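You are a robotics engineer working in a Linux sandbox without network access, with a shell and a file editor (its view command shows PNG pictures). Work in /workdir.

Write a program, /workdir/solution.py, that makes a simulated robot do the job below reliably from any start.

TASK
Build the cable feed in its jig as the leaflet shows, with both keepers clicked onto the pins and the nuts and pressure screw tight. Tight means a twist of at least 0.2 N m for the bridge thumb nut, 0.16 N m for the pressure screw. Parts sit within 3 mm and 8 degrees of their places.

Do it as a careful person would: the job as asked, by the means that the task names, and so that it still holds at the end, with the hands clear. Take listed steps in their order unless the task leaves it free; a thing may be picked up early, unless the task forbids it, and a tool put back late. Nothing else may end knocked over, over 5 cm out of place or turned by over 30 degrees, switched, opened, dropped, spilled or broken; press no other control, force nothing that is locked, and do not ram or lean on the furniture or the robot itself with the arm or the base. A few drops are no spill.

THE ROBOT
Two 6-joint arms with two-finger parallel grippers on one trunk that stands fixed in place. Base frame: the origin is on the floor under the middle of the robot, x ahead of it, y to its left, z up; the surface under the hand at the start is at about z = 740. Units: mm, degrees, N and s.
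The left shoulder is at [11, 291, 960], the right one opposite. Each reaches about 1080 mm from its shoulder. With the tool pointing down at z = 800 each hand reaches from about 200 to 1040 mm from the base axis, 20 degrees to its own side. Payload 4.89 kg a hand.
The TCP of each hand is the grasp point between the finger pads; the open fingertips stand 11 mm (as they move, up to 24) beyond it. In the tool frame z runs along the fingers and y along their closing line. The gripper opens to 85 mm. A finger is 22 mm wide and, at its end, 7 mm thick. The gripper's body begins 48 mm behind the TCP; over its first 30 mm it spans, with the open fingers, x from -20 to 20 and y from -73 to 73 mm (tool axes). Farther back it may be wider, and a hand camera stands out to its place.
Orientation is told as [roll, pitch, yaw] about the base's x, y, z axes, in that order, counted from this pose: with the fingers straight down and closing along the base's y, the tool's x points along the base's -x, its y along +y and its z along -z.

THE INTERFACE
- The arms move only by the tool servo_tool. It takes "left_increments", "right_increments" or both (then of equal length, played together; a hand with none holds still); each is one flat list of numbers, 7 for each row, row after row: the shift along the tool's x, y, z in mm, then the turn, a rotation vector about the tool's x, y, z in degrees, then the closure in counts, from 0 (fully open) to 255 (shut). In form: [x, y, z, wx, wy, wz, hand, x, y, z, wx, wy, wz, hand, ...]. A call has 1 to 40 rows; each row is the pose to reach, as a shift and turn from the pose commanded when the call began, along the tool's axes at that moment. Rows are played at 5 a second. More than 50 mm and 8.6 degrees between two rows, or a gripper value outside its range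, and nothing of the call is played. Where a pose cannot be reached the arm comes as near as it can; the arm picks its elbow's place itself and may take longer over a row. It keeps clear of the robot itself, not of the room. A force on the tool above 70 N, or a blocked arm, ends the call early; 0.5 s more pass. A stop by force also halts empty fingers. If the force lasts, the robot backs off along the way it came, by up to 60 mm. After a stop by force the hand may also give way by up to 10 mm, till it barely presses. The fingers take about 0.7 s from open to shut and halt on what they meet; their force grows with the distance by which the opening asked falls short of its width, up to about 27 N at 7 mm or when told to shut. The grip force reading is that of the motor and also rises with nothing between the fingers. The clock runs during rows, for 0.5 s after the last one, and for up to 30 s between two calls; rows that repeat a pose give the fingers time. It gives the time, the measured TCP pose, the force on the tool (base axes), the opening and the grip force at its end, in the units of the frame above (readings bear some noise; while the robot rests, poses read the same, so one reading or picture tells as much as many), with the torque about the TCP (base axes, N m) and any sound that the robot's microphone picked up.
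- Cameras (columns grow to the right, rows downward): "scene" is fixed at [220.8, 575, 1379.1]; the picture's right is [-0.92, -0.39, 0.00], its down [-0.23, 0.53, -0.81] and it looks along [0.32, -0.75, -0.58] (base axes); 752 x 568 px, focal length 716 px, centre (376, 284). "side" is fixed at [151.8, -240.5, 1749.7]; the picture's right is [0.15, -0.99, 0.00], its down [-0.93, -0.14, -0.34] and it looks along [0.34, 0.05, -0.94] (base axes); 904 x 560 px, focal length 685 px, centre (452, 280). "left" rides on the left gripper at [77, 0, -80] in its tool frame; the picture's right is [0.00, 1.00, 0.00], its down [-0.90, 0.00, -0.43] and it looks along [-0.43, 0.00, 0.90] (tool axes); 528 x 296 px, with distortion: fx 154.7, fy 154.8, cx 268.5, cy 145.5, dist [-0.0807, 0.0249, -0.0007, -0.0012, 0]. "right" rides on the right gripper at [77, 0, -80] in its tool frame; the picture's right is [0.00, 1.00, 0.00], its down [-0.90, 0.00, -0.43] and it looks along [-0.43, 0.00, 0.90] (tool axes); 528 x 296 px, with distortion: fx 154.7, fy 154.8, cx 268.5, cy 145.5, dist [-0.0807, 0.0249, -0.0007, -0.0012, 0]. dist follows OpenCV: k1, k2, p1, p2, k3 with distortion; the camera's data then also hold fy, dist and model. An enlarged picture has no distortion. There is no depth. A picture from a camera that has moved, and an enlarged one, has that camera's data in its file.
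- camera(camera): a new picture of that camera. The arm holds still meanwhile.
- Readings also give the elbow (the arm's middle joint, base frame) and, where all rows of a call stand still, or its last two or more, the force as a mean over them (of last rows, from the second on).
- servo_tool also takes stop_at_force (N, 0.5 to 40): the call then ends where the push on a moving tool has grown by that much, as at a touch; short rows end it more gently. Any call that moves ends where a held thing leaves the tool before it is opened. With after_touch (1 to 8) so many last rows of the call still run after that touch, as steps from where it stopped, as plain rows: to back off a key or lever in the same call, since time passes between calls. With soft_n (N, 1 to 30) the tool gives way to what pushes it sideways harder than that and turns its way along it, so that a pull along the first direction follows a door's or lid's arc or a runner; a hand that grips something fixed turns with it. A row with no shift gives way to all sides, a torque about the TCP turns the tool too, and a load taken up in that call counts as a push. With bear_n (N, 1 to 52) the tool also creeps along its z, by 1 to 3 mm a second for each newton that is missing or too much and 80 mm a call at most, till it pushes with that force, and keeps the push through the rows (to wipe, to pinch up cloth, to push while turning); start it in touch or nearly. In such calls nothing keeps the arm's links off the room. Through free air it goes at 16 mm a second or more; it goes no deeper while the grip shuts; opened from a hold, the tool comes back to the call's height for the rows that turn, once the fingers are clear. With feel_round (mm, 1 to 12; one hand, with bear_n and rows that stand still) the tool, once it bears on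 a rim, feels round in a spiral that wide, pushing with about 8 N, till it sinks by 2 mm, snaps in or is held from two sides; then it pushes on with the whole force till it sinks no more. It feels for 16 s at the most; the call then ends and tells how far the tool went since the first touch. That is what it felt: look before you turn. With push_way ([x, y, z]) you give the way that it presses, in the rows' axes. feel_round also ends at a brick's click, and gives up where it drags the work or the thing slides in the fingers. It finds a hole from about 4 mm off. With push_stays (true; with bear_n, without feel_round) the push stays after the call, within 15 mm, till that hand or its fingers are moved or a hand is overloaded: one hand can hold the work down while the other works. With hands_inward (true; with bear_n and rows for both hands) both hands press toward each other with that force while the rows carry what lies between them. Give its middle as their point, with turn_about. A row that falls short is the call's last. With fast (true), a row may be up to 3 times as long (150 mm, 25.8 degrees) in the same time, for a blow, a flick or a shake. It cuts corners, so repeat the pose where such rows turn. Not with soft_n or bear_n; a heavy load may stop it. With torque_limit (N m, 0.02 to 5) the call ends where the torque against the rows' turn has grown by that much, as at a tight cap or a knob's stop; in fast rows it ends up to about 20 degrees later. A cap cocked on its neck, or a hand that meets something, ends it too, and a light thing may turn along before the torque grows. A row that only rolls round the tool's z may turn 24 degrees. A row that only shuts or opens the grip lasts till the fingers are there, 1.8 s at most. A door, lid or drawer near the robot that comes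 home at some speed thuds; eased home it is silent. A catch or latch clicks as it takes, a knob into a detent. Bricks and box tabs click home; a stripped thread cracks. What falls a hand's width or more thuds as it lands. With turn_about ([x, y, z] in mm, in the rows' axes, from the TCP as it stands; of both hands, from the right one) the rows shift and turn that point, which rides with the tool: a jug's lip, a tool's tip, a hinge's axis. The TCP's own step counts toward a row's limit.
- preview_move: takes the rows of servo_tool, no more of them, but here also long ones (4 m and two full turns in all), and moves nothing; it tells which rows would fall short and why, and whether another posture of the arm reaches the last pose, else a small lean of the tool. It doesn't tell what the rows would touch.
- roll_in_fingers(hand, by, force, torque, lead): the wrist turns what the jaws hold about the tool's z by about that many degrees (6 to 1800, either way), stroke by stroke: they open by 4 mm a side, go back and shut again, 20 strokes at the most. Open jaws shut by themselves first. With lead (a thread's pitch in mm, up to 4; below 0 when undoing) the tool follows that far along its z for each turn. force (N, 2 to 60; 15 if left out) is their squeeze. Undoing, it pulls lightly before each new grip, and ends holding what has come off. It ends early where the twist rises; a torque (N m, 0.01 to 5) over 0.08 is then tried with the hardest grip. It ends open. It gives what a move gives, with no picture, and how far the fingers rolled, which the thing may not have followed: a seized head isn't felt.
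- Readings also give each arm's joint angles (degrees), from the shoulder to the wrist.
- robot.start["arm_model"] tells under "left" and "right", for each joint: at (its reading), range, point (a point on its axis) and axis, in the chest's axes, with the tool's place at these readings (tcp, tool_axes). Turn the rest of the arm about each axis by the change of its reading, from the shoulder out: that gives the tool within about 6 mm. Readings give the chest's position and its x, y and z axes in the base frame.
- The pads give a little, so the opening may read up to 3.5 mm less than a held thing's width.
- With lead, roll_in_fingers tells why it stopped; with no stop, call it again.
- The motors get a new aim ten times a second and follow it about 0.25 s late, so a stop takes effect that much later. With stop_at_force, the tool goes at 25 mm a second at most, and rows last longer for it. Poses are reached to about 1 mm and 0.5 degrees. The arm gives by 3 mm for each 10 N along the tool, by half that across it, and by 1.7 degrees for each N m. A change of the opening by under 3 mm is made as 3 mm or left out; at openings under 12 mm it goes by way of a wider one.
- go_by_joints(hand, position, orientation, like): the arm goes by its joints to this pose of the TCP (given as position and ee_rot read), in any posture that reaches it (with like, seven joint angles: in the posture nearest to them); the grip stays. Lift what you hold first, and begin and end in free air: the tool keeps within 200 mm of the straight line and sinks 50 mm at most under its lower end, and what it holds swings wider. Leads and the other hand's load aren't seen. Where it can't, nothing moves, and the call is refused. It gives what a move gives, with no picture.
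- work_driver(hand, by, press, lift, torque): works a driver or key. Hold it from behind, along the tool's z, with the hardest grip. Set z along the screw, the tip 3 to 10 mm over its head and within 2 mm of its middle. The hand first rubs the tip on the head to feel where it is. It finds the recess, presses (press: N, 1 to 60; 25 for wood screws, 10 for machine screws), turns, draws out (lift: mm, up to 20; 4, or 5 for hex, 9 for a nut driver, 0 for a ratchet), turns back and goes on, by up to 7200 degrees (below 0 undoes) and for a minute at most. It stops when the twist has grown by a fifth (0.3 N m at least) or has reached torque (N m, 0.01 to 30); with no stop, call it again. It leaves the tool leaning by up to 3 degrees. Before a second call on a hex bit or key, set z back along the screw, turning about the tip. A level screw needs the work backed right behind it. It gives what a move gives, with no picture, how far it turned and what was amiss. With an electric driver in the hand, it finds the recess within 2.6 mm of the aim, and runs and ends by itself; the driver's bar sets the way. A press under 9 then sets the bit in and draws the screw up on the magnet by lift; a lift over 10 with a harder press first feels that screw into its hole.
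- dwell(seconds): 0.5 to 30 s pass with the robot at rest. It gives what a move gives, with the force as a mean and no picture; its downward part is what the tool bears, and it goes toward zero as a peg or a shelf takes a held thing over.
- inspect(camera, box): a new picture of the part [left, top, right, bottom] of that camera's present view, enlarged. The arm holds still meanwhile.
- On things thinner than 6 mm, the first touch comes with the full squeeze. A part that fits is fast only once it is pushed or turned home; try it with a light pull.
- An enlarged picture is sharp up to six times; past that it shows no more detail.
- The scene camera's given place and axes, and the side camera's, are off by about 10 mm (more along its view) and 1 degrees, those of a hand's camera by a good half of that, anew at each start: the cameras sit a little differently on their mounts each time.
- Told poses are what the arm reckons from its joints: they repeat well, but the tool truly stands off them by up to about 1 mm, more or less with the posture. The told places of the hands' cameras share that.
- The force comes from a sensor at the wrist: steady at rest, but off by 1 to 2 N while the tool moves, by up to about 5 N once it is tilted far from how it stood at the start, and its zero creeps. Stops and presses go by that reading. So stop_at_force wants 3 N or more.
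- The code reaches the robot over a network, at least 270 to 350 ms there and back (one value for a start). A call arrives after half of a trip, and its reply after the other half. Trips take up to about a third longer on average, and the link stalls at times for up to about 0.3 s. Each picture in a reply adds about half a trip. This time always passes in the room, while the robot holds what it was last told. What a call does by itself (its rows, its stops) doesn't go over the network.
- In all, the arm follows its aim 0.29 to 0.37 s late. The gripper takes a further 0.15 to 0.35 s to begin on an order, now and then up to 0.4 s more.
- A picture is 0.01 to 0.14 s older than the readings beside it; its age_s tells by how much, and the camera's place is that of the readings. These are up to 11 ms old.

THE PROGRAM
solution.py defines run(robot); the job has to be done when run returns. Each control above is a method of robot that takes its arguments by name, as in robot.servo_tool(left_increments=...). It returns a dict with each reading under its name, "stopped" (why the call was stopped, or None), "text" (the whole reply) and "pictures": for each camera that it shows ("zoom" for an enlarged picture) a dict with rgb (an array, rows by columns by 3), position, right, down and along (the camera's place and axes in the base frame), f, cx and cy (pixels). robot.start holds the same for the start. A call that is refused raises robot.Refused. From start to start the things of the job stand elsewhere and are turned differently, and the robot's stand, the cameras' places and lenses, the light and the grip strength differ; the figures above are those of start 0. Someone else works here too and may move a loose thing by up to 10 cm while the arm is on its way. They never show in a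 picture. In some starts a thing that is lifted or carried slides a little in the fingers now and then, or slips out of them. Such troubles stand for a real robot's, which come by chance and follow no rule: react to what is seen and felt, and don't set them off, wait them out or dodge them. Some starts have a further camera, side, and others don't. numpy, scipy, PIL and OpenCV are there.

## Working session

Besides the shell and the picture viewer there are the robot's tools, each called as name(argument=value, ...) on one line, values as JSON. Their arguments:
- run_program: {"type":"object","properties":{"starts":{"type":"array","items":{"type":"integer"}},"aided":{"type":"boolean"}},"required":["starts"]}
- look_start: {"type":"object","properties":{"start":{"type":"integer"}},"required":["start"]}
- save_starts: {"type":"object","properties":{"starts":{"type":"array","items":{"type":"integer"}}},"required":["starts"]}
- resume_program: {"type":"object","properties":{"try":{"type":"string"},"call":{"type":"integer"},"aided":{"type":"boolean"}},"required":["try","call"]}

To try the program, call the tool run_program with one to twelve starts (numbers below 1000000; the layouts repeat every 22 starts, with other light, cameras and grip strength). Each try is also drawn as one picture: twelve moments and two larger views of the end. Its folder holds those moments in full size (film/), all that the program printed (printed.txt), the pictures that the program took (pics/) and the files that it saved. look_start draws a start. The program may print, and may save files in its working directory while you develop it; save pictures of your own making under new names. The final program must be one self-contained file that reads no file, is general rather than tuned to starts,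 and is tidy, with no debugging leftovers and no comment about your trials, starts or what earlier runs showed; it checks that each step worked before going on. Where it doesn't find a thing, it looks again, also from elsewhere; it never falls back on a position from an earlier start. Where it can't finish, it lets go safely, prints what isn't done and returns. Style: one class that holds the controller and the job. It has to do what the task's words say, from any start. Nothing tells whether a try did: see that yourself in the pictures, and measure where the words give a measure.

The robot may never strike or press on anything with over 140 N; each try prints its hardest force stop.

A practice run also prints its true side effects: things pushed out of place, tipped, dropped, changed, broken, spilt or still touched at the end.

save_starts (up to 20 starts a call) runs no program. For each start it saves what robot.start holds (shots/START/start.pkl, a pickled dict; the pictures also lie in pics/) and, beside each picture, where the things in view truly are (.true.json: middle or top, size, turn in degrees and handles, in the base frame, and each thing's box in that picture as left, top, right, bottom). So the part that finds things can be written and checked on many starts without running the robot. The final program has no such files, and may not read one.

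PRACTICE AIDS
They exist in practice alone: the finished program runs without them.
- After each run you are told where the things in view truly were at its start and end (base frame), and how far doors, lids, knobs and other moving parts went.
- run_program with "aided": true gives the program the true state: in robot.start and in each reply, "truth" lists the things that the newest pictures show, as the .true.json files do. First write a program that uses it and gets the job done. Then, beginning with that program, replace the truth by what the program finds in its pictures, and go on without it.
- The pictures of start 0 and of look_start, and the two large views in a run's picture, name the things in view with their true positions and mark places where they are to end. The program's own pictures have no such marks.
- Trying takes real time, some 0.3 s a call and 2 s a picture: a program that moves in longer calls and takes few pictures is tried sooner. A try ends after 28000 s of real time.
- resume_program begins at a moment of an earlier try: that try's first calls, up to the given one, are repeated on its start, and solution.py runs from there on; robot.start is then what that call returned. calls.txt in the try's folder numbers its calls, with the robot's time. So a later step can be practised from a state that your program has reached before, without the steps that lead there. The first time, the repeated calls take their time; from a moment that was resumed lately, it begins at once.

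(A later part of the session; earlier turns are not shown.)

```bash
cd /workdir && cat src/b_models.py | sed -n 95,283p; cat dev/hook.py
```

```text
def roller_items(stubs):
    items = rod(17.45 if stubs else 17.9, -9.9, 9.9, axis=0)
    for a in SIDES:
        items += ring(12.9, a * 9.9 * X, 0) + ring(8.3, a * 9.9 * X, 0)
        items += rod(4, a * 9.9, a * 20, axis=0) if stubs else ring(4.1, a * 9.9 * X, 0)
    return items


def pin_items():
    return (rod(7.8, -38, -24, axis=0) + rod(3.7, -24, 25.8, axis=0, rims=(False, True))
            + rod(2.7, 25.8, 32.2, axis=0, rims=(False, False)) + rod(3.2, 32.2, 36.5, axis=0) + ring(2.5, 38 * X, 0))


def keeper_items():
    items = bulk(-2.4, 2.4, -9.9, 9.9, -7.6, 19.5) + oblong(-2.4, 2.4, -9.9, 9.9, 19.5)
    fork = [(9.9, 19.5), (9.9, -19), (3.1, -19), (3.1, -7.6), (0, -7.6)]
    for b in SIDES:
        items += bulk(-2.4, 2.4, b * 3.1, b * 9.9, -19, -7.6) + line((-2.4, b * 9.9, -19), (2.4, b * 9.9, -19))
        for a in SIDES:
            items += line(*[(a * 2.4, b * y, z) for y, z in fork])
    return items


def sleeve_items():
    return rod(9.9, -27, 27) + ring(5.4, 27 * Z) + ring(5.4, -27 * Z)


def guide_items():
    return block(-2.85, 2.85, -13.8, 13.8, -16.7, 16.7) + ring(8.6, 2.85 * X, 0) + ring(8.6, -2.85 * X, 0)


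def bushing_items():
    return rod(10.9, 3, 12) + rod(6.7, -12, 3) + ring(5.2, 12 * Z) + ring(5.2, -12 * Z)


def nut_items():
    return rod(12.8, -5, 8) + rod(7, -8, -5) + ring(4.4, 8 * Z) + ring(4.4, -8 * Z)


def yoke_items():
    items = block(-23, 23, -70, 70, -8, 8)
    window = [(0, 19.7), (10.8, 19.7), (10.8, 4.5), (20.7, 4.5), (20.7, 0)]
    for a in SIDES:
        items += rod(3, 8, 15, 26 * a * Y) + ring(7.3, (0, a * POST_Y, 8)) + ring(7.3, (0, a * POST_Y, -8))
        items += oblong(-10.8, 10.8, -19.7, 19.7, -8)[a + 1:a + 3]
        for b in SIDES:
            items += line(*[(a * x, b * y, 8) for x, y in window])
    return items


def hood_items():
    items = block(-16, 16, -33, 33, -10, 10) + oblong(-11.5, 11.5, -19.5, 19.5, -10)
    return items + ring(3.5, (0, 26, -10)) + ring(3.5, (0, -26, -10))


def bridge_items():
    items = block(-13, 13, -70, 70, -5, 5) + rod(11, 5, 8.7) + ring(4, 8.7 * Z)
    return items + [ring(4.3, (0, a * POST_Y, b * 5))[0] for a in SIDES for b in SIDES]


def screw_items():
    t = np.radians(np.arange(0, 360, 5))
    radius = 19.7 - 2.8 * (1 - np.cos(6 * t))
    items = rod(14, -7, 7, rims=(False, False)) + rod(8.7, -13, -7) + rod(3.8, -31.7, -13)
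    for z in (-7, 7):
        items += loop(*np.c_[radius * np.cos(t), radius * np.sin(t), np.full(len(t), z)])
    return items + [rod(3.5, -7, 7, turn(Z * 60 * k) @ (16 * X))[0] for k in range(6)]


def hold(width, closing, tips, approach, cost, fits):
    """A grip on a part: the tool's pose in the part's frame when its fingertips meet at the given point."""
    frame = np.column_stack([np.cross(closing, approach), closing, approach])
    return Record(width=width, tool=pose(tips - finger_reach(width) * approach, frame), cost=cost, fits=fits,
                  free=None, onward={})


def fitting_holds(width, closing, *tips):
    """The grips that a part can be fitted with, the deep and central ones being the best."""
    return [hold(width, closing, np.array(at), -Z, 0.6 * (at[2] - tips[0][2]) + 0.15 * abs(at[1]), True) for at in tips]


def passing_holds(*sites):
    """Grips from all sides on sites, each a width, a closing line and a middle, by which a part can be handed over."""
    holds = []
    for site, lean, aside, depth in itertools.product(sites, range(0, 360, 15), (0, -6, 6), (10, 6, 3.5, 1.8)):
        width, closing, middle = site
        approach = turn(closing * lean) @ np.roll(closing, 1)
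        tips = middle + depth * approach + aside * np.cross(closing, approach)
        holds += [hold(width, a * closing, tips, approach, 0.3 * (10 - depth) + 0.2 * abs(aside), False) for a in SIDES]
    return holds


def alike(kind, A, B):
    """The angle between two poses of a part, but for the turns that leave it the same."""
    relative = A[:3, :3].T @ B[:3, :3]
    twins = kind.twins[:, :3, :3]
    if kind.axis is None:
        return np.degrees(np.arccos(np.clip((np.einsum("nij,ij->n", twins, relative).max() - 1) / 2, -1, 1)))
    return np.degrees(np.arccos(np.clip((twins @ kind.axis @ (relative @ kind.axis)).max(), -1, 1)))


def resting_poses(kind):
    """The ways in which a part can lie on a level surface at the origin."""
    poses, step = [], 180 / np.ceil(kind.radius / 1.9)
    for up, yaw in itertools.product(kind.rests, np.arange(0, 360, step)):
        T = pose(R=turn(Z * yaw) @ swing(up, Z))
        if all(alike(kind, T, other) > 0.4 * step for other in poses):
            poses.append(shifted(T, -Z * carry(T, kind.body.skin)[:, 2].min()))
    return poses


def part_kind(name, items, colours, rests, seats, holds, sites, hover, drop=0.0, catch=0.0, twist=0.0, way=-Z,
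              axis=None, turns=(Z * 180,), homes=()):
    """A kind of part.

    Rests are its directions that may point up when it lies loose; homes are the places that the holders have for it.
    It goes into its seats along its way, from as far off as hover, and is let go as far off as drop.
    A snap or a thread takes it as far off as catch; a thread is tight from twist (N m) on.
    Turns, and any turn about its axis, leave it the same.
    """
    body = shape(items, 1.0)
    body.skin = skin(body, 3)
    spins = [np.eye(3)] if axis is None else [turn(axis * 15 * k) for k in range(24)]
    kind = Record(name=name, body=body, outline=shape(items, 2.5), radius=np.linalg.norm(body.skin, axis=1).max(),
                  twins=np.array([pose(R=turn(vector) @ R) for vector in (0 * Z, *turns) for R in spins]), axis=axis,
                  colours=colours.split(), rests=rests, holds=fitting_holds(*holds), catches=passing_holds(*sites),
                  seats=[pose(seat) for seat in seats], homes=[pose(home) for home in homes],
                  hover=hover, drop=drop, catch=catch, twist=twist, way=way)
    kind.lying = resting_poses(kind)
    return kind


def both(x, y, z):
    return [(x, y, z), (x, -y, z)]


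ROLLER = part_kind(
    "lower roller", roller_items(False), "grey black red", rests=(Z, X), seats=both(0, PIN_Y, 30.2),
    holds=(20, X, (0, 0, 7), (0, 0, 10)), sites=[(36, Y, 0 * Z)], hover=39, drop=8, axis=X)
PIN = part_kind(
    "axle pin", pin_items(), "grey black", rests=((-1, 0, 13), X), seats=both(-0.5, PIN_Y, 31),
    holds=(16, Y, (-36.5, 0, -6), (-36.5, 0, -3.5)), sites=[(8, Y, 10 * X), (8, Y, -10 * X), (16, Y, -33 * X)],
    hover=70, catch=53, way=X, axis=X, turns=(), homes=[(14, 125, 13), (14, 175, 13)])
KEEPER = part_kind(
    "pin keeper", keeper_items(), "yellow", rests=(Z, X, Y, -Z), seats=both(28.2, PIN_Y, 41.7),
    holds=(20, Y, (0, 0, 6)), sites=[(20, Y, -9 * Z), (5, X, -7 * Z), (20, Y, 12 * Z), (38.5, Z, 0 * Z)],
    hover=30, catch=4, homes=[(-9.5, 235, 19.5), (-9.5, 293, 19.5)])
SLEEVE = part_kind(
    "spring sleeve", sleeve_items(), "blue", rests=(Z, X), seats=both(0, POST_Y, 37),
    holds=(20, X, (0, 0, 15), (0, 0, 20)), sites=[(20, X, -13 * Z), (54, Z, 0 * Z)],
    hover=128, drop=10, axis=Z, turns=(X * 180,))
GUIDE = part_kind(
    "cable guide", guide_items(), "copper", rests=(Z, X, Y), seats=[(18, 0, 46.8), (-18, 0, 46.8)],
    holds=(5.7, X, (0, 0, 8)), sites=[(27.6, Y, -10 * Z), (5.7, X, -10 * Z), (33.4, Z, 0 * Z)],
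    hover=22, drop=7.5, turns=(Z * 180, X * 180, Y * 180), homes=[(60, 235, 17), (60, 293, 17)])
YOKE = part_kind(
    "roller yoke", yoke_items(), "grey black", rests=(Z, -Z, X), seats=[(0, 0, 72)],
    holds=(46, X, (0, 0, -4), (0, 0, 0)), sites=[(46, X, 40 * Y), (16, Z, 44 * Y + 12 * X)], hover=74)
TOP_ROLLER = part_kind(
    "top roller", roller_items(True), "grey black red", rests=(Z, (14, 0, 10)), seats=[(0, 0, 74.6)],
    holds=(20, X, (0, 0, 7), (0, 0, 10)), sites=[(35, Y, 0 * Z)], hover=31, axis=X)
BUSHING = part_kind(
    "post bushing", bushing_items(), "copper", rests=(Z, -Z, (15, 0, 4)), seats=both(0, POST_Y, 77.8),
    holds=(22, X, (0, 0, 4.5), (0, 0, 7)), sites=[(13.4, X, -8 * Z), (22, X, 7.5 * Z)],
    hover=73, catch=17, axis=Z, turns=())
HOOD = part_kind(
    "roller hood", hood_items(), "red", rests=(Z, -Z, X, Y), seats=[(0, 0, 90.6)],
    holds=(32, X, (0, 0, -4), (0, 0, 2), *both(0, 15, -4), *both(0, 15, 2)),
    sites=[(32, X, 26 * Y), (20, Z, 24 * Y + 6 * X), (66, Y, 0 * Z)], hover=23)
BRIDGE = part_kind(
    "feed bridge", bridge_items(), "black", rests=(Z, -Z, X), seats=[(0, 0, 111.2)],
    holds=(26, X, (0, 0, -3.5), (0, 0, -1)), sites=[(26, X, 40 * Y), (10, Z, 36 * Y + 4 * X)],
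    hover=33, homes=[(85, -185, 11)])
NUT = part_kind(
    "thumb nut", nut_items(), "yellow", rests=(Z, -Z, X), seats=both(0, POST_Y, 124.2),
    holds=(26, X, (0, 0, -3), (0, 0, 1)), sites=[(26, X, -5 * Z), (16, Z, 0 * Z)],
    hover=23, catch=7, twist=0.2, axis=Z, turns=())
SCREW = part_kind(
    "pressure screw", screw_items(), "black", rests=(Z, -Z, (25, 0, 13)), seats=[(0, 0, 132.6)],
    holds=(35, Y, (0, 0, -6), (0, 0, -2)), sites=[(8, X, -24 * Z), (35, Y, 0 * Z)],
    hover=27, catch=9.5, twist=0.16, turns=[Z * 60 * k for k in range(1, 6)])

LEAFLET = (ROLLER, PIN, KEEPER, SLEEVE, GUIDE, YOKE, TOP_ROLLER, BUSHING, HOOD, BRIDGE, NUT, SCREW)
STEPS = [(kind, seat) for kind in LEAFLET for seat in kind.seats]
LOOKALIKES = ((BRIDGE,), (YOKE,), (SCREW,), (HOOD,), (SLEEVE,), (ROLLER, TOP_ROLLER), (PIN,), (NUT, KEEPER),
              (BUSHING, GUIDE))
CARRIERS = {TOP_ROLLER.name: YOKE, HOOD.name: YOKE, SCREW.name: BRIDGE}
PITCH = 1.25
import pickle, time, os, base64, zlib, traceback
np.set_printoptions(suppress=True, linewidth=250, precision=2, legacy='1.25')
KIND={k.name:k for k,_ in STEPS}
def slim(v):
    d={k:x for k,x in vars(v).items() if k not in('smooth','smaller','hand')}
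    d['tool']=v.hand[1]; d['width']=v.width; return d
class Counter:
    def __init__(s,r): s.r=r; s.n=0; s.start=r.start; s.Refused=r.Refused
    def __getattr__(s,k):
        f=getattr(s.r,k)
        def g(**a):
            s.n+=1; rep=f(**a)
            for l in rep.get('text','').splitlines():
                if any(w in l.lower() for w in('sound','click','thud','crack','heard')): print('  SOUND',s.n,l[:200])
            return rep
        return g
class Dev(CableFeed):
    n=0; tag=''
    def __init__(self,robot): CableFeed.__init__(self,Counter(robot))
    def look(self,hand,point,span):
        v=CableFeed.look(self,hand,point,span); v.width=round(self.width(hand)); v.who=hand.name; v.base=hand.base; v.lens=hand.lens
        import sys; who=sys._getframe(1).f_code.co_name
        v.name=f'v{self.n:03d}_{self.tag}_{who}'; self.n+=1
        v.held=(hand.load.kind.name,hand.load.grip,hand.load.width) if hand.load else None
        v.done=[(p.kind.name,p.pose) for p in self.fitted]
        if who not in('calibrate','find_bench'): pickle.dump(slim(v),open(v.name+'.pkl','wb'))
        return v
    def trace(self,hand,options):
        r=self.reply
        if r['stopped'] or options:
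            print('  call',self.robot.n,hand.name,options,'at',self.tool(hand)[:3,3],'off aim',(self.tool(hand)-self.aimed(hand))[:3,3],'F',self.read(hand,'wrist_force'),'w',self.width(hand),'|',(r['stopped'] or '')[:90])
    def sketch(self,v,*items,screens=()):
        im=v.rgb[:,:,::-1].copy(); back=inverse(v.eye); self.k=getattr(self,'k',0)+1
        for body,T in items:
            _,px,_,_=seen_edges(v,body,back@T,[(b,back@P) for b,P in [v.hand,*screens]])
            for p in px.round().astype(int): im[p[1],p[0]]=(0,255,0)
        cv2.putText(im,v.name,(3,13),0,0.45,(0,0,255),1)
        cv2.imwrite(f's{v.name[1:]}_{self.k%10}.jpg',im,[cv2.IMWRITE_JPEG_QUALITY,93])
    def save(self):
        pack=lambda L:[{**vars(p),'kind':p.kind.name} for p in L]
        hs=[{**vars(h),'optics':{**h.optics,'rgb':None},'load':None} for h in self.hands]
        st=dict(hands=hs,loose=pack(self.loose),fitted=pack(self.fitted),heights=self.heights.astype(np.int16),calls=self.robot.n,n=self.n)
        open(f'state{len(self.fitted):02d}.txt','w').write(base64.b64encode(zlib.compress(pickle.dumps(st))).decode())
    @classmethod
    def restore(cls,robot,text):
        st=pickle.loads(zlib.decompress(base64.b64decode(text)))
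        j=cls.__new__(cls); j.robot=Counter(robot); j.robot.n=st['calls']; j.n=st['n']; j.heard=set(); j.troubles=(RuntimeError,ValueError,robot.Refused)
        j.hands=[Record(**h) for h in st['hands']]; j.left,j.right=j.hands
        for h in j.hands: h.optics['rgb']=np.zeros((296,528,3),np.uint8)
        un=lambda L:[Record(**{**p,'kind':KIND[p['kind']]}) for p in L]
        j.loose,j.fitted,j.heights=un(st['loose']),un(st['fitted']),st['heights'].astype(np.float32)
        j.reply=j.robot.dwell(seconds=0.5)
        return j
_print=print
def print(*a): _print(*a,file=open('log.txt','a'))
```

```bash
cd /workdir && ls runs/022_start55 | grep -E "_18_" | head -24; ls runs/022_start58 | grep -E "_18_.*jpg|_19_.*jpg"; cat mo.py; python3 mo.py 4 1 $(ls runs/022_start55/s*_18_*.jpg | head -8) $(ls runs/022_start58/s*_18_*.jpg | tail -4)
```

```text
s314_18_grasp_3.jpg
s315_18_sight_jig_4.jpg
s316_18_sight_jig_5.jpg
s317_18_sight_load_6.jpg
s318_18_sight_load_7.jpg
s319_18_check_seat_8.jpg
s320_18_check_seat_9.jpg
s321_18_grasp_0.jpg
s322_18_check_seat_1.jpg
s323_18_check_seat_2.jpg
s324_18_grasp_3.jpg
s325_18_check_seat_4.jpg
s326_18_check_seat_5.jpg
s327_18_grasp_6.jpg
s328_18_check_seat_7.jpg
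s329_18_check_seat_8.jpg
s330_18_grasp_9.jpg
s331_18_check_seat_0.jpg
s332_18_check_seat_1.jpg
s333_18_grasp_2.jpg
s334_18_check_seat_3.jpg
s335_18_check_seat_4.jpg
s336_18_grasp_5.jpg
s337_18_check_seat_6.jpg
s394_18_grasp_1.jpg
s395_18_sight_jig_2.jpg
s396_18_sight_jig_3.jpg
s397_18_sight_load_4.jpg
s398_18_sight_load_5.jpg
s399_18_sight_jig_6.jpg
s400_18_sight_jig_7.jpg
s401_18_sight_load_8.jpg
s402_18_sight_load_9.jpg
s403_18_check_seat_0.jpg
s404_18_check_seat_1.jpg
s405_18_check_seat_2.jpg
s406_18_check_seat_3.jpg
import sys,glob,cv2,numpy as np
# python3 mo.py cols scale pattern...
cols=int(sys.argv[1]); s=float(sys.argv[2]); fs=[f for p in sys.argv[3:] for f in sorted(glob.glob(p))]
ims=[cv2.resize(cv2.imread(f),None,fx=s,fy=s,interpolation=cv2.INTER_AREA if s<1 else cv2.INTER_CUBIC) for f in fs]
h=max(i.shape[0] for i in ims);w=max(i.shape[1] for i in ims)
ims=[np.pad(i,((0,h-i.shape[0]),(0,w-i.shape[1]),(0,0))) for i in ims]
while len(ims)%cols: ims.append(np.zeros_like(ims[0]))
cv2.imwrite('/workdir/pics/m.png',np.vstack([np.hstack(ims[i:i+cols]) for i in range(0,len(ims),cols)])); print(len(fs))
12
```

View /workdir/pics/m.png

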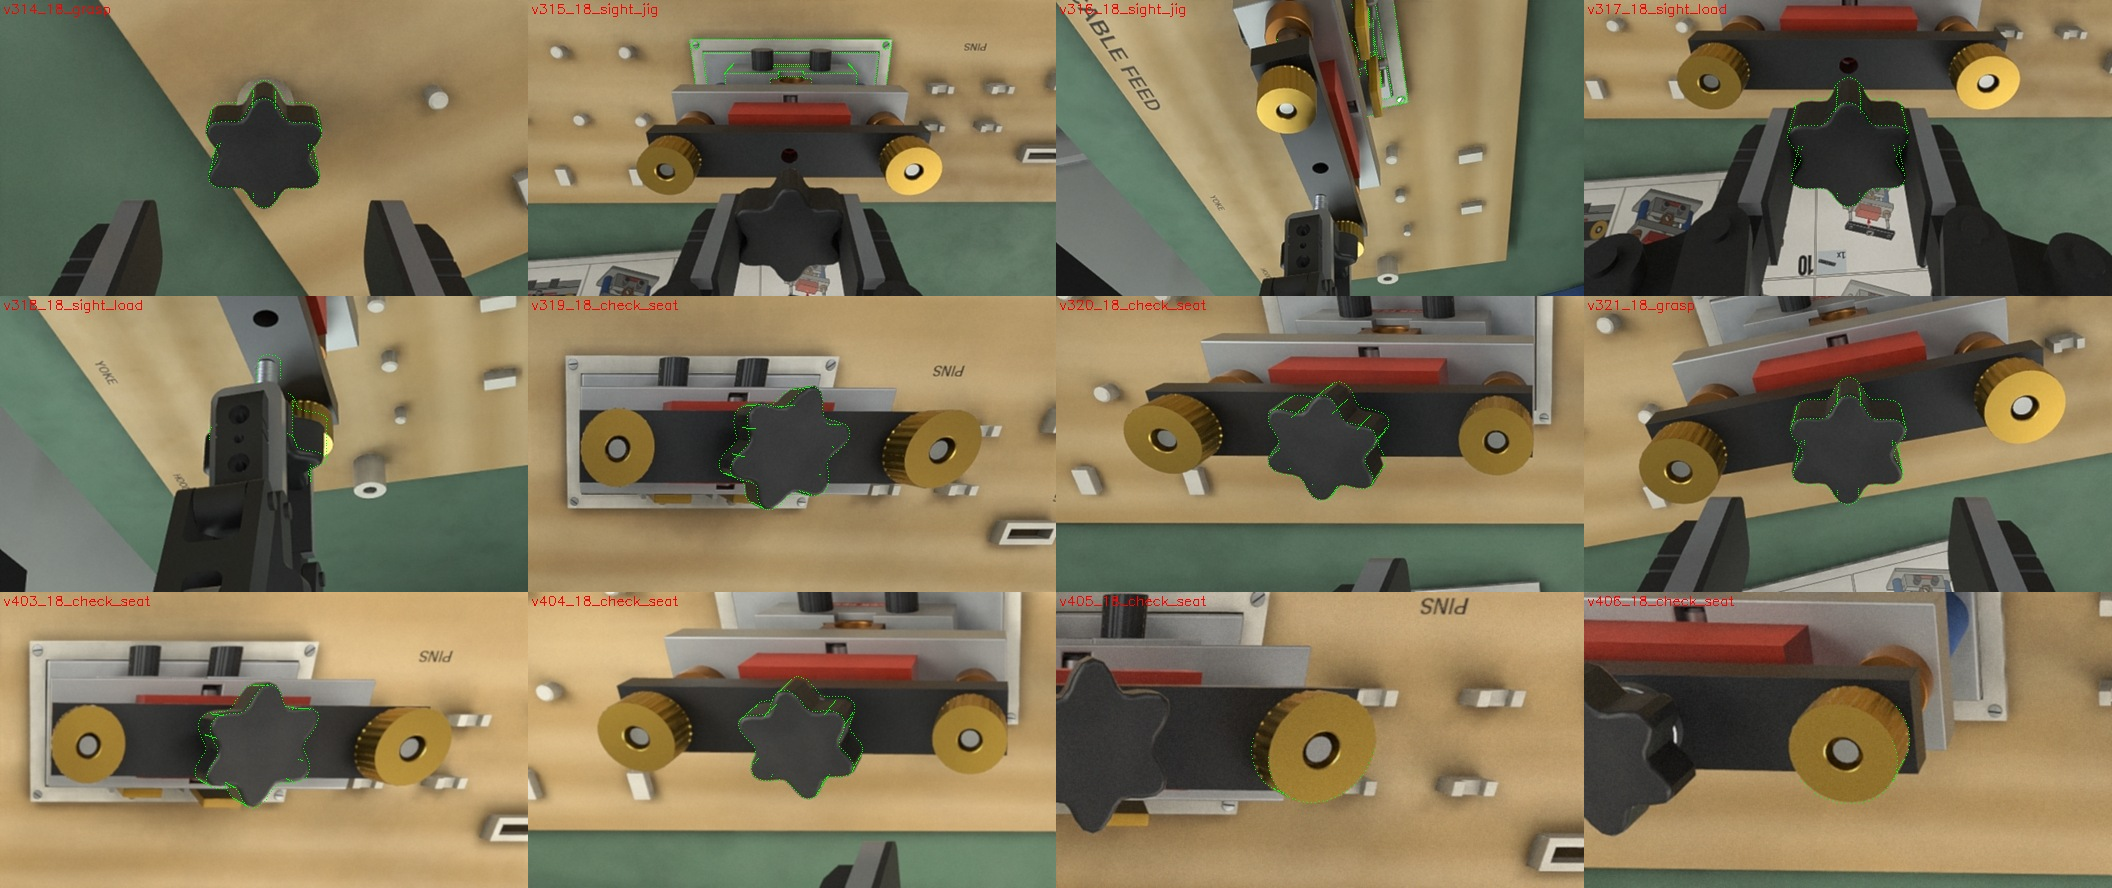

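```bash
cd /workdir && for s in 55 62; do awk '/^=== step 15/,/^=== step 16/' runs/022_start$s/log.txt | cut -c1-220 | head -60; done; ls runs/022_start55 runs/022_start62 | grep -E "_15_"
```

```text
=== step 15 feed bridge call 855 clock 2036.3 real 3059
examine feed bridge -> feed bridge [  85.27 -184.97   11.  ] [0. 0. 1.] 1.03 0.86
plan right fit 1.5 40 [  85.27 -184.97   31.21    0.      0.      0.    -90.  ]
last look 1.05 0.9 [-0.04 -0.37 -0.07] [-0.03 -0.   -0.01]
  call 864 right {'stop_at_force': 7} at [  85.14 -185.56   31.63] off aim [-0.09 -0.23  0.49] F [-1.6 -0.4  0. ] w 41.2 | 
clasp feed bridge 26 26.0
DROP feed bridge 140 [  80.39 -174.72  195.22]
  SOUND 868 heard: thud
Trouble: the feed bridge slipped out of the fingers.
seated feed bridge 0.23 0.1 [0.54 0.08 0.11] [-0.16  0.49 -0.34]
seated feed bridge 0.32 0.18 [-2.06  0.32 32.82] [0.04 0.3  0.15]
survey 0 [('bridge', [81, -175, 9], -1.0, 1.11), ('screw', [-3, -298, 35], 1.0, 1.0), ('nut', [-105, -91, 8], 1.0, 1.21), ('nut', [56, -289, 8], 1.0, 1.19)]
examine feed bridge -> feed bridge [  81.32 -174.66    8.7 ] [ 0. -0. -1.] 1.05 0.84
plan right pass 19.2 40 [  79.96 -204.59   27.23  -44.95    2.04    0.     87.4 ]
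last look 0.98 0.89 [-0.87 -0.85  0.07] [ 0.01 -0.   -0.02]
  call 901 right {'stop_at_force': 7} at [  78.72 -205.47   26.99] off aim [-0.36 -0.03 -0.31] F [ 2.1 -0.2  3.8] w 40.0 | 
clasp feed bridge 26 26.0
preview left hand would fall short: row 30 (row 30: the arm would meet the other arm; short by 15.0 mm and 0.0 degrees; no clear posture reaches the last pose from here; it does with the tool turned by [21.0, -8.0, 20.0]
meeting [-102.19  -76.75  247.65   61.18   28.53    0.    115.  ] [-130.04  -17.02  307.37  -61.18  -28.53    0.    -65.  ]
   fits [(0.71, 1.48), (0.7, 1.45), (0.71, 1.46), (0.71, 1.44), (0.71, 1.44), (0.71, 1.44)]
in hand 0.71 [-0.17  0.18 -0.96] [ 0.42 -1.31 -0.39]
  call 913 left {'stop_at_force': 7} at [-111.46  -55.79  292.04] off aim [-0.03  0.59  0.26] F [ 4.9 -3.  -1.1] w 36.0 | 
clasp feed bridge 26 26.0
twin [  0.    -0.   131.41   0.     0.     0.   -90.  ] room 6.0
watch [ -11.94 -145.04  301.33   44.83   -3.92    0.     85.  ]
jig seen left 0.94 [ 0.11 -0.   -0.03] [-0.    0.   -0.01]
jig seen right 0.84 [-0.03 -0.06  0.03] [0.02 0.04 0.11]
   fits [(0.66, 1.55), (0.66, 1.52), (0.66, 1.52), (0.66, 1.51), (0.64, 1.46), (0.63, 1.43)]
in hand 0.66 [ 0.31 -0.2   1.31] [ 0.11 -1.07 -0.13]
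  call 925 left {'stop_at_force': 7} at [  0.89  -0.83 162.74] off aim [ 0.62 -0.11  0.07] F [-0.8 -1.2  0.1] w 26.0 | 
  call 926 left {'stop_at_force': 7} at [  0.89  -0.38 131.94] off aim [0.62 0.33 1.77] F [-1.  -0.8  2.3] w 26.0 | 
insert [0. 0. 0.] [ 0.62  0.33 -0.73] [ 0.13 -0.09 -0.01]
seated feed bridge 0.76 1.03 [ 1.19 -0.87 -0.93] [-0.11  0.24 -0.07]
seated feed bridge 0.76 1.03 [ 1.19 -0.95 -0.93] [-0.2   0.25 -0.08]
=== step 16 thumb nut call 934 clock 2240.6 real 3240
=== step 15 feed bridge call 823 clock 1898.7 real 2788
examine feed bridge -> feed bridge [  85.28 -185.38   11.  ] [0. 0. 1.] 0.99 0.85
plan right fit 1.5 40 [  85.28 -185.38   31.21    0.      0.      0.    -90.  ]
last look 1.01 0.87 [ 0.03  0.27 -0.1 ] [0.07 0.   0.01]
  call 832 right {'stop_at_force': 7} at [  84.81 -184.83   30.61] off aim [-0.51  0.3  -0.5 ] F [-0.3 -2.1  3. ] w 41.0 | 
clasp feed bridge 26 25.8
DROP feed bridge 140 [  75.68 -165.24  195.2 ]
  SOUND 836 heard: thud
Trouble: the feed bridge slipped out of the fingers.
seated feed bridge 0.24 0.11 [-0.1  -0.1   0.41] [ 0.27 -0.78 -1.04]
seated feed bridge 0.31 0.18 [-2.01 -0.8  21.59] [-0.17  0.34 -0.18]
survey 0 [('bridge', [70, -166, 9], -1.0, 0.98), ('screw', [-3, -298, 32], 1.0, 1.04), ('nut', [13, -364, -9], 1.0, 1.22), ('nut', [42, -220, 8], 1.0, 1.18)]
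examine feed bridge -> feed bridge [  69.91 -165.63   11.88] [-0.33  0.   -0.94] 1.09 0.85
plan right pass 28.3 40 [  62.41 -125.54   33.4    15.4   -19.11    0.     92.45]
last look 0.96 0.73 [ 0.18 -3.08 -0.1 ] [-0.09 -0.01 -0.25]
  call 869 right {'stop_at_force': 7} at [  62.67 -128.44   32.89] off aim [-0.08  0.12 -0.35] F [-0.1 -1.2  3.2] w 39.5 | 
clasp feed bridge 26 25.8
preview right hand would fall short: row 28, 29, 30 (row 28: the arm would meet the robot's body; short by 1.0 mm and 90.0 degrees; another posture of the arm reaches the last pose)
preview left hand would fall short: row 19, 20, 21, 22, 23, 24, 25, 26, 27, 28, 29 (row 19: the arm would meet the robot's body; short by 17.0 mm and 5.0 degrees; another posture of the arm reaches the last pose)
preview right hand would fall short: row 25, 26, 27, 28, 29, 30 (row 25: the arm would meet the robot's body; short by 5.0 mm and 6.0 degrees; another posture of the arm reaches the last pose)
preview left hand would fall short: row 13, 14, 15, 16, 17, 18, 19, 20, 21, 22, 23, 24, 25 (row 13: the arm would meet the robot's body; short by 13.0 mm and 3.0 degrees; another posture of the arm reaches the last pose)
preview right hand would fall short: row 28, 29, 30 (row 28: the arm would meet the robot's body; short by 1.0 mm and 90.0 degrees; another posture of the arm reaches the last pose)
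preview left hand would fall short: row 21, 22, 23, 24, 25, 26, 27, 28, 29, 30 (row 21: the arm would meet the robot's body; short by 15.0 mm and 6.0 degrees; another posture of the arm reaches the last pose)
preview right hand would fall short: row 25, 26, 27, 28, 29, 30 (row 25: the arm would meet the robot's body; short by 5.0 mm and 6.0 degrees; another posture of the arm reaches the last pose)
preview right hand would fall short: row 28, 29, 30 (row 28: the arm would meet the robot's body; short by 1.0 mm and 90.0 degrees; another posture of the arm reaches the last pose)
preview left hand would fall short: row 19, 20, 21, 22, 23, 24, 25, 26, 27, 28, 29 (row 19: the arm would meet the robot's body; short by 16.0 mm and 4.0 degrees; another posture of the arm reaches the last pose)
preview right hand would fall short: row 25, 26, 27, 28, 29, 30 (row 25: the arm would meet the robot's body; short by 5.0 mm and 6.0 degrees; another posture of the arm reaches the last pose)
preview left hand would fall short: row 13, 14, 15, 16, 17, 18, 19, 20, 21, 22, 23, 24, 25 (row 13: the arm would meet the robot's body; short by 13.0 mm and 3.0 degrees; another posture of the arm reaches the last pose)
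preview right hand would fall short: row 28, 29, 30 (row 28: the arm would meet the robot's body; short by 1.0 mm and 90.0 degrees; another posture of the arm reaches the last pose)
preview left hand would fall short: row 21, 22, 23, 24, 25, 26, 27, 28, 29, 30 (row 21: the arm would meet the robot's body; short by 15.0 mm and 5.0 degrees; another posture of the arm reaches the last pose)
preview right hand would fall short: row 25, 26, 27, 28, 29, 30 (row 25: the arm would meet the robot's body; short by 5.0 mm and 6.0 degrees; another posture of the arm reaches the last pose)
Trouble: the feed bridge cannot be passed on.
  call 894 right {'stop_at_force': 4} at [ 150.04 -368.89   13.89] off aim [-0.11  0.01  2.48] F [ 0.6 -2.1  1.3] w 25.8 | stopped in row 33 (right hand): the force on the tool changed by as much as was asked; the
set down [ 160. -330.  -17.] [ 150.15 -368.9    14.41  -14.54    3.68    0.   -104.21] [ 0.  0. -1.] [-0.11  0.01 -0.52]
examine feed bridge -> feed bridge [ 158.48 -332.17  -11.08] [ 0.04 -0.   -1.  ] 0.98 0.81
plan right pass 22.3 40 [ 147.93 -370.95   11.52  -15.01    1.26    0.     75.82]
last look 0.93 0.75 [ 0.58 -0.57 -0.04] [-0.02  0.01  0.03]
  call 905 right {'stop_at_force': 7} at [ 148.84 -371.49   11.49] off aim [ 0.3   0.02 -0.01] F [ 0.4 -2.7  3.5] w 39.5 | 
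clasp feed bridge 26 25.8
meeting [-110.    -79.83  242.61   82.5     0.      0.     90.  ] [-110.      2.1   293.87  -82.5    -0.      0.    -90.  ]
   fits [(0.69, 1.52), (0.64, 1.46), (0.69, 1.49), (0.69, 1.47), (0.69, 1.46), (0.69, 1.48)]
in hand 0.69 [ 0.23  0.77 -0.2 ] [-0.34  0.53  0.14]
  call 915 left {'stop_at_force': 7} at [-111.69  -43.21  287.26] off aim [-0.37  0.26  0.32] F [ 0.9  2.6 -0.6] w 35.3 | 
clasp feed bridge 26 25.8
twin [ -0.    -0.   131.41   0.     0.     0.   -90.  ] room 6.0
watch [ -13.11 -145.61  301.48   44.83   -3.92    0.     85.  ]
jig seen left 0.88 [ 0.17 -0.    0.01] [-0.   -0.    0.02]
jig seen right 0.83 [0.12 1.09 0.16] [ 0.    0.   -0.03]
   fits [(0.66, 1.53), (0.63, 1.46), (0.64, 1.48), (0.68, 1.51), (0.68, 1.51), (0.58, 1.32)]
in hand 0.66 [ 0.23  0.22 -1.54] [-0.11  0.35  0.  ]
  call 927 left {'stop_at_force': 7} at [ -0.69  -0.23 159.7 ] off aim [-0.67 -0.11 -0.18] F [-0.5  1.2 -0.1] w 25.8 | 
  call 928 left {'stop_at_force': 7} at [ -0.13  -0.4  129.7 ] off aim [-0.11 -0.29  2.32] F [-0.1  2.5  4.2] w 25.8 | 
insert [0. 0. 0.] [-0.11 -0.29 -0.18] [ 0.1   0.06 -0.12]
seated feed bridge 0.77 1.05 [ 0.01 -0.57 -0.52] [ 0.03  0.16 -0.09]
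seated feed bridge 0.77 1.05 [ 0.01 -0.58 -0.52] [ 0.03  0.17 -0.09]
=== step 16 thumb nut call 937 clock 2158.2 real 3016
s272_15_grasp_7.jpg
s273_15_check_seat_8.jpg
s274_15_check_seat_9.jpg
s285_15_grasp_0.jpg
s286_15_sight_load_1.jpg
s287_15_sight_load_2.jpg
s288_15_sight_jig_3.jpg
s289_15_sight_jig_4.jpg
s290_15_sight_load_5.jpg
s291_15_sight_load_6.jpg
s292_15_check_seat_7.jpg
s293_15_check_seat_8.jpg
v270_15_examine.pkl
v271_15_examine.pkl
v272_15_grasp.pkl
v273_15_check_seat.pkl
v274_15_check_seat.pkl
v275_15_survey.pkl
v276_15_survey.pkl
v277_15_survey.pkl
v278_15_survey.pkl
v279_15_survey.pkl
v280_15_survey.pkl
v281_15_survey.pkl
v282_15_survey.pkl
v283_15_examine.pkl
v284_15_examine.pkl
v285_15_grasp.pkl
v286_15_sight_load.pkl
v287_15_sight_load.pkl
v288_15_sight_jig.pkl
v289_15_sight_jig.pkl
v290_15_sight_load.pkl
v291_15_sight_load.pkl
v292_15_check_seat.pkl
v293_15_check_seat.pkl
s263_15_grasp_8.jpg
s264_15_check_seat_9.jpg
s265_15_check_seat_0.jpg
s276_15_grasp_1.jpg
s279_15_grasp_2.jpg
s280_15_sight_load_3.jpg
s281_15_sight_load_4.jpg
s282_15_sight_jig_5.jpg
s283_15_sight_jig_6.jpg
s284_15_sight_load_7.jpg
s285_15_sight_load_8.jpg
s286_15_check_seat_9.jpg
s287_15_check_seat_0.jpg
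v261_15_examine.pkl
v262_15_examine.pkl
v263_15_grasp.pkl
v264_15_check_seat.pkl
v265_15_check_seat.pkl
v266_15_survey.pkl
v267_15_survey.pkl
v268_15_survey.pkl
v269_15_survey.pkl
v270_15_survey.pkl
v271_15_survey.pkl
v272_15_survey.pkl
v273_15_survey.pkl
v274_15_examine.pkl
v275_15_examine.pkl
v276_15_grasp.pkl
v277_15_examine.pkl
v278_15_examine.pkl
v279_15_grasp.pkl
v280_15_sight_load.pkl
v281_15_sight_load.pkl
v282_15_sight_jig.pkl
v283_15_sight_jig.pkl
v284_15_sight_load.pkl
v285_15_sight_load.pkl
v286_15_check_seat.pkl
v287_15_check_seat.pkl
```

```bash
cd /workdir && cat src/d_spot.py; cat dev/lib.py
```

```text
# ---------------------------------------------------------------- recognising loose parts

def ground(x, y):
    """The height of the board or the table."""
    return np.where((x > BOARD[0]) & (x < BOARD[1]) & (y > BOARD[2]) & (y < BOARD[3]), 0.0, TABLE_Z)


def float_of(kind, T):
    """How high a part at a pose stands over the ground."""
    points = carry(T, kind.body.skin)
    return (points[:, 2] - ground(points[:, 0], points[:, 1])).min()


def put_down(kind, T):
    """A seen pose, set exactly on the ground or in its holder if it nearly rests there."""
    R = T[:3, :3]
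    if kind.axis is not None:
        axis = R @ kind.axis
        level = unit(np.cross(Z, axis + 1e-6 * X))
        R = np.roll(np.column_stack([axis, level, np.cross(axis, level)]), kind.axis.argmax(), 1)
    for home in kind.homes:
        if gap(home, T)[0] < 5 and alike(kind, home, T) < 14:
            return pose((*T[:2, 3], home[2, 3]))
    up = max((R @ twin[:3, :3] @ unit(rest) for twin in kind.twins for rest in kind.rests), key=lambda up: up[2])
    T = pose(T[:3, 3], swing(up, Z) @ R if angle(up, Z) < 8 else R)
    return shifted(T, -Z * float_of(kind, T)) if abs(float_of(kind, T)) < 3 else T


def likeliest(finds):
    return max(finds, key=lambda find: find.score)


def finds_of(views, kind, poses, reach, grain, screens=()):
    """Searches for a part at and round some poses; gives a find for each, the best first."""
    return [Record(kind=kind, pose=T, score=score)
            for score, T in search(views, kind.outline, poses, reach, kind.colours, grain, screens)]


def settle(views, find, grain, screens=FIXTURES):
    """Fits a find that is nearly right to the edges in the views."""
    T, _ = refine(views, find.kind.body, find.pose, [8, 8, 8, 15, 15, 15], grain * np.array([3, 2, 1.5, 1]), screens)
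    return finds_of(views, find.kind, [T], 0, grain, screens)[0]


def climb(views, find, grain):
    """Tilts, turns and lifts a find for as long as that makes it score better."""
    twist = min(12, 300 / find.kind.radius)
    for _ in range(6):
        T = find.pose
        tries = [pose(T[:3, 3], turn(a * axis) @ T[:3, :3]) for axis in (X * 9, Y * 9, Z * twist / 2) for a in SIDES]
        tries += [shifted(T, a * Z * rise) for a in SIDES for rise in (3, 8)]
        better = finds_of(views, find.kind, tries, 4 * grain, grain)[0]
        if better.score < find.score + 0.005:
            break
        find = better
    return likeliest([find, settle(views, find, grain)])


def recognise(views, kind, spot, reach, grain, hints=(), propped=False):
    """The likeliest find of a part that lies near a spot, flat or maybe propped up; hints are poses worth trying."""
    poses = [shifted(T, (*spot, ground(*spot))) for T in kind.lying]
    for outward in (X, -X, Y, -Y):
        brink = ground(*(spot + kind.radius * outward[:2])) < ground(*(spot - kind.radius * outward[:2]))
        if brink:
            poses += [shifted(T, (*spot, TABLE_Z - ground(*spot))) for T in kind.lying]
        if brink or propped:
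            for T, tilt in itertools.product(kind.lying, (12, 24, 36)):
                T = pose((*spot, 0), turn(np.cross(Z, outward) * tilt) @ T[:3, :3])
                poses.append(shifted(T, -Z * float_of(kind, T)))
    leads = []
    for find in finds_of(views, kind, poses, reach, grain):
        if len(leads) < 3 and all(alike(kind, find.pose, other.pose) > 25 for other in leads):
            leads.append(find)
    if leads[0].score > 0.35:
        leads = [climb(views, find, grain) for find in leads]
    for hint in [*hints, *kind.homes]:
        if np.linalg.norm(hint[:2, 3] - spot) < reach + 10:
            leads.append(settle(views, finds_of(views, kind, [hint], 5, grain, FIXTURES)[0], grain))
            leads[-1].score += 0.08
    return likeliest(leads)


def polish(views, find):
    """Fits a find closely to near views; the part is taken to rest squarely unless the views say otherwise."""
    kind = find.kind
    T, found = refine(views, kind.body, find.pose, [3, 3, 3, 8, 8, 8], FINE, FIXTURES)
    for tilt in (X * 9, X * -9, Y * 9, Y * -9) * (found < 0.75):
        start = pose(find.pose[:3, 3], turn(tilt) @ find.pose[:3, :3])
        T, found = max((T, found), refine(views, kind.body, start, [6, 6, 6, 12, 12, 12], (4, 3, 2, *FINE), FIXTURES),
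                       key=lambda fit: fit[1])
    rested, kept = refine(views, kind.body, put_down(kind, T), [3, 3, 0.4, 0.3, 0.3, 5], (2, *FINE), FIXTURES)
    return Record(kind=kind, pose=put_down(kind, rested) if kept > found - 0.08 else T, score=find.score, found=found)


def insight(body, T, camera, screens):
    """How well the edges that a camera sees tell a body's place: the information matrix of its shifts."""
    eye, shown = camera[:3, 3], True
    points, ways = contour(body, carry(inverse(T), eye))
    for screen, at in [(body, T), *screens]:
        shown &= open_to(screen, carry(inverse(at) @ T, points), carry(inverse(at), eye))
    normals = np.cross(unit(carry(T, points) - eye), ways @ T[:3, :3].T)[shown]
    return normals.T @ normals + 0.01 * np.eye(3)


def in_fingers(views, load, tool, screens):
    """Where the views show a held part, which may have slid and turned between the pads, and how well they show it."""
    kind, pads = load.kind, tool @ pose((finger_reach(load.width) - 6) * Z)
    expected, step = tool @ load.grip, min(8, 130 / kind.radius)
    slides = [pads @ nudge((0, 0, z, 0, tilt, 0)) @ inverse(pads) @ expected
              for z in np.arange(-4.5, 9.1, 1.5) for tilt in step * np.arange(-(27 // step), 27 // step + 1)]
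    leads = finds_of(views, kind, [spun_like(kind, T, expected) for T in slides], 6, 0.7, screens)[:3]
    starts = [(shifted(expected, aside * tool[:3, 1]), 0.04 - 0.02 * abs(aside)) for aside in (0, -1.1, 1.1)]
    finds = []
    for start, favour in starts + [(lead.pose, 0) for lead in leads]:
        T, found = refine(views, kind.body, start, [2, 1, 2, 0.7, 4, 0.7], (1.8, *FINE), screens, tool[:3, :3])
        score = finds_of(views, kind, [T], 0, 0.4, screens)[0].score
        finds.append(Record(pose=spun_like(kind, T, expected), found=found, score=score + found + favour))
    print("   fits", [(round(f.found, 2), round(f.score, 2)) for f in finds])  # DEV
    return likeliest(finds)


def silhouette(view, body, T):
    """The pixels of a view that a body covers."""
    mask = np.zeros(view.size[::-1], np.uint8)
    boxes = list(zip(body.low, body.high))
    for radius, centre, axis, half in body.rods:
        boxes.append([centre + a * np.where(np.eye(3)[axis], half, 0.9 * radius) for a in SIDES])
    for low, high in boxes:
        corners = carry(inverse(view.eye) @ T, list(itertools.product(*zip(low, high))))
        if corners[:, 2].min() > 10:
            cv2.fillConvexPoly(mask, cv2.convexHull(np.round(project(view, corners)).astype(np.int32)), 1)
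    return mask


def disc(size):
    return cv2.getStructuringElement(cv2.MORPH_ELLIPSE, (int(size) | 1, int(size) | 1))


CELL = 3.0
GRID_X, GRID_Y = np.arange(-270, 301, CELL), np.arange(-480, 481, CELL)


def erase(views, body, T, colours):
    """Strikes a known thing's colours out of the survey views."""
    for view in views:
        view.free &= (cv2.dilate(silhouette(view, body, T), disc(5)) == 0) | ~np.isin(view.colours, colours)


def gather(views, masks, height, unseen=0.0):
    """The mean of the views' masks on the grid, at a height over the ground."""
    total, count = 0, 0
    for view, mask in zip(views, masks):
        pixels, shown = from_above(view, GRID_X, GRID_Y, ground(GRID_X[:, None], GRID_Y) + height)
        shown &= sample(view.hidden, pixels) == 0
        total, count = total + shown * sample(mask.astype(np.float32), pixels), count + shown
    return np.where(count > 0, total / np.maximum(count, 1), unseen)


def keep_out(views):
    """The cells of the grid that are taken by large things beside the board, or lie beyond the table."""
    taken = gather(views, [~np.isin(view.colours, ("wood", "mat")) for view in views], 0, 1.0) > 0.5
    taken = (taken & (ground(GRID_X[:, None], GRID_Y) < 0)).astype(np.uint8)
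    taken = binary_fill_holes(cv2.morphologyEx(taken, cv2.MORPH_CLOSE, disc(3))).astype(np.uint8)
    return cv2.morphologyEx(taken, cv2.MORPH_OPEN, disc(54 / CELL))


def on_table(taken):
    return taken * (GRID_X[:, None] > -190)


def leads_for(views, kind, taken, most):
    """Spots where the views show patches of a part's colours that nothing else explains."""
    heat = gather(views, [np.isin(view.colours, kind.colours) & view.free for view in views], 12).astype(np.float32)
    barred = (cv2.dilate(taken, disc(3)) > 0) | (cv2.blur(heat * on_table(taken), (13, 13)) > 0.06)
    heat = cv2.GaussianBlur(heat * ~barred, (0, 0), 0.35 * kind.radius / CELL)
    peaks = np.argwhere((heat == cv2.dilate(heat, disc(1.2 * kind.radius / CELL))) & (heat > 0.06))
    peaks = peaks[np.argsort(-heat[tuple(peaks.T)])[:most]]
    return [np.array([GRID_X[i], GRID_Y[j]]) for i, j in peaks]


def best_views(views, spot, radius):
    """The three views that show a spot most directly."""
    def awkwardness(view):
        point = np.array([*spot, 10.0])
        ahead = carry(inverse(view.eye), point)
        pixel, room = project(view, ahead), min(radius, 30) * view.f / ahead[2]
        inside = (pixel > room).all() and (pixel < view.size - room).all()
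        back = inverse(view.hand[1])
        clear = open_to(view.hand[0], carry(back, [point]), carry(back, view.eye[:3, 3]), 2)[0]
        return angle(view.eye[:3, 3] - point, Z) + 100 * (not (inside and clear))

    ranked = sorted(views, key=awkwardness)
    return ranked[:1] + [view for view in ranked[1:3] if awkwardness(view) < 100]


def overlap(a, b):
    """Whether two finds claim the same room."""
    return (gap(a.pose, b.pose)[0] < 12
            or clearance(carry(a.pose, a.kind.body.skin[::5]), [(b.kind.body, b.pose)]) < -4)


def take_stock(views, wanted, fitted, least):
    """The wanted loose parts that survey views show with at least some score, and the cells that large things take."""
    smalls = [coarse(view, view.point, 1.0) for view in views]
    for small, view in zip(smalls, views):
        small.hidden = cv2.dilate(silhouette(small, *view.hand), disc(5))
        small.free = small.hidden == 0
    erase(smalls, JIG, np.eye(4), ("grey", "black", "red"))
    erase(smalls, HOLDERS, np.eye(4), ("grey",))
    for part in fitted:
        erase(smalls, part.kind.body, part.pose, part.kind.colours + ["grey", "black"])
    taken = keep_out(smalls)
    parts = []
    for group in LOOKALIKES:
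        missing = [kind for kind in wanted if kind in group]
        kinds = [kind for kind in group if kind in missing]
        if not kinds:
            continue
        spots = [home[:2, 3] for kind in kinds for home in kind.homes]
        spots += [spot for spot in leads_for(smalls, kinds[0], taken, len(missing) + 2)
                  if all(np.linalg.norm(spot - home) > 9 for home in spots)]
        readings = [{kind.name: recognise(best_views(views, spot, kind.radius), kind, spot, 8 + 0.35 * kind.radius, 1.2)
                     for kind in kinds} for spot in spots]
        things, table = list(parts), []
        for reading in sorted(readings, key=lambda reading: -likeliest(reading.values()).score):
            print("   ", [(f.kind.name, f.pose[:3, 3].round(), round(f.score, 2)) for f in reading.values()]) if VERBOSE else 0  # DEV
            if not any(overlap(likeliest(reading.values()), thing) for thing in things):
                things.append(likeliest(reading.values()))
                table.append([reading[kind.name] for kind in missing])
        scores = np.reshape([[find.score for find in row] for row in table], (-1, len(missing)))
        for i, j in zip(*linear_sum_assignment(np.maximum(scores, least), maximize=True)):
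            if scores[i, j] > least:
                parts.append(table[i][j])
                parts[-1].pose = put_down(missing[j], parts[-1].pose)
                erase(smalls, missing[j].body, table[i][j].pose, missing[j].colours + ["grey", "black"])
    return parts, taken
VERBOSE = False  # DEV
import sys,glob,pickle,time,json
sys.path.insert(0,'/workdir')
exec(''.join(open(f).read() for f in sorted(glob.glob('/workdir/src/*.py'))))
np.set_printoptions(suppress=True, linewidth=200, precision=2)
def loadv(f):
    d=pickle.load(open(f,'rb')); v=Record(**d); v.smaller={}; v.smooth=np.log(cv2.GaussianBlur(v.rgb.astype(np.float32),(0,0),0.8)+25); v.hand=(gripper(v.width).jaws,v.tool); return v
def draw(v,items,s=1,screens=True,im=None):
    if im is None: im=cv2.resize(v.rgb[:,:,::-1].copy(),None,fx=s,fy=s,interpolation=cv2.INTER_CUBIC)
    back=inverse(v.eye)
    for it in items:
        body,T=it[:2]; col=it[2] if len(it)>2 else (0,255,0)
        _,px,_,_=seen_edges(v,body,back@T,[(v.hand[0],back@v.hand[1])] if screens else ())
        for p in px:
            q=((p+.5)*s-.5).round().astype(int); im[q[1],q[0]]=col
            if s>1: im[q[1]+1,q[0]]=col;im[q[1],q[0]+1]=col
    cv2.putText(im,getattr(v,'name',''),(3,13),0,0.45,(0,0,255),1)
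    return im
def tile(ims,cols,out='/workdir/pics/m.png'):
    h=max(i.shape[0] for i in ims);w=max(i.shape[1] for i in ims)
    ims=[np.pad(i,((0,h-i.shape[0]),(0,w-i.shape[1]),(0,0))) for i in ims]
    while len(ims)%cols: ims.append(np.zeros_like(ims[0]))
    cv2.imwrite(out,np.vstack([np.hstack(ims[i:i+cols]) for i in range(0,len(ims),cols)]))
```

```bash
cd /workdir && python3 mo.py 4 1 runs/022_start55/s272_15*.jpg runs/022_start55/s28[5-7]_15*.jpg runs/022_start55/s29[0-3]_15*.jpg runs/022_start62/s27[69]_15*.jpg runs/022_start62/s28[67]_15*.jpg; grep -h "DROP feed bridge" -A8 runs/0*/log.txt | grep -E "DROP|examine|survey" | cut -c1-150
```

```text
12
DROP feed bridge 140 [  83.69 -183.57  194.84]
survey 0 [('bridge', [85, -183, 11], 1.0, 1.15), ('screw', [-4, -298, 35], 1.0, 0.98), ('nut', [-125, -253, 8], 1.0, 1.22), ('nut', [-50, -250, 8], 1.
examine feed bridge -> feed bridge [  84.39 -183.58   11.  ] [0. 0. 1.] 0.98 0.85
DROP feed bridge 120 [  83.42 -180.85  174.83]
survey 0 [('bridge', [84, -180, 11], 1.0, 1.16), ('screw', [-3, -298, 32], 1.0, 1.01), ('nut', [-1, -167, 8], 1.0, 1.22), ('nut', [-121, -284, 8], 1.0
examine feed bridge -> feed bridge [  83.26 -180.32   10.66] [-0.  0.  1.] 1.07 0.87
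DROP feed bridge 140 [  80.39 -174.72  195.22]
survey 0 [('bridge', [81, -175, 9], -1.0, 1.11), ('screw', [-3, -298, 35], 1.0, 1.0), ('nut', [-105, -91, 8], 1.0, 1.21), ('nut', [56, -289, 8], 1.0, 
examine feed bridge -> feed bridge [  81.32 -174.66    8.7 ] [ 0. -0. -1.] 1.05 0.84
DROP feed bridge 140 [  75.68 -165.24  195.2 ]
survey 0 [('bridge', [70, -166, 9], -1.0, 0.98), ('screw', [-3, -298, 32], 1.0, 1.04), ('nut', [13, -364, -9], 1.0, 1.22), ('nut', [42, -220, 8], 1.0,
examine feed bridge -> feed bridge [  69.91 -165.63   11.88] [-0.33  0.   -0.94] 1.09 0.85
```

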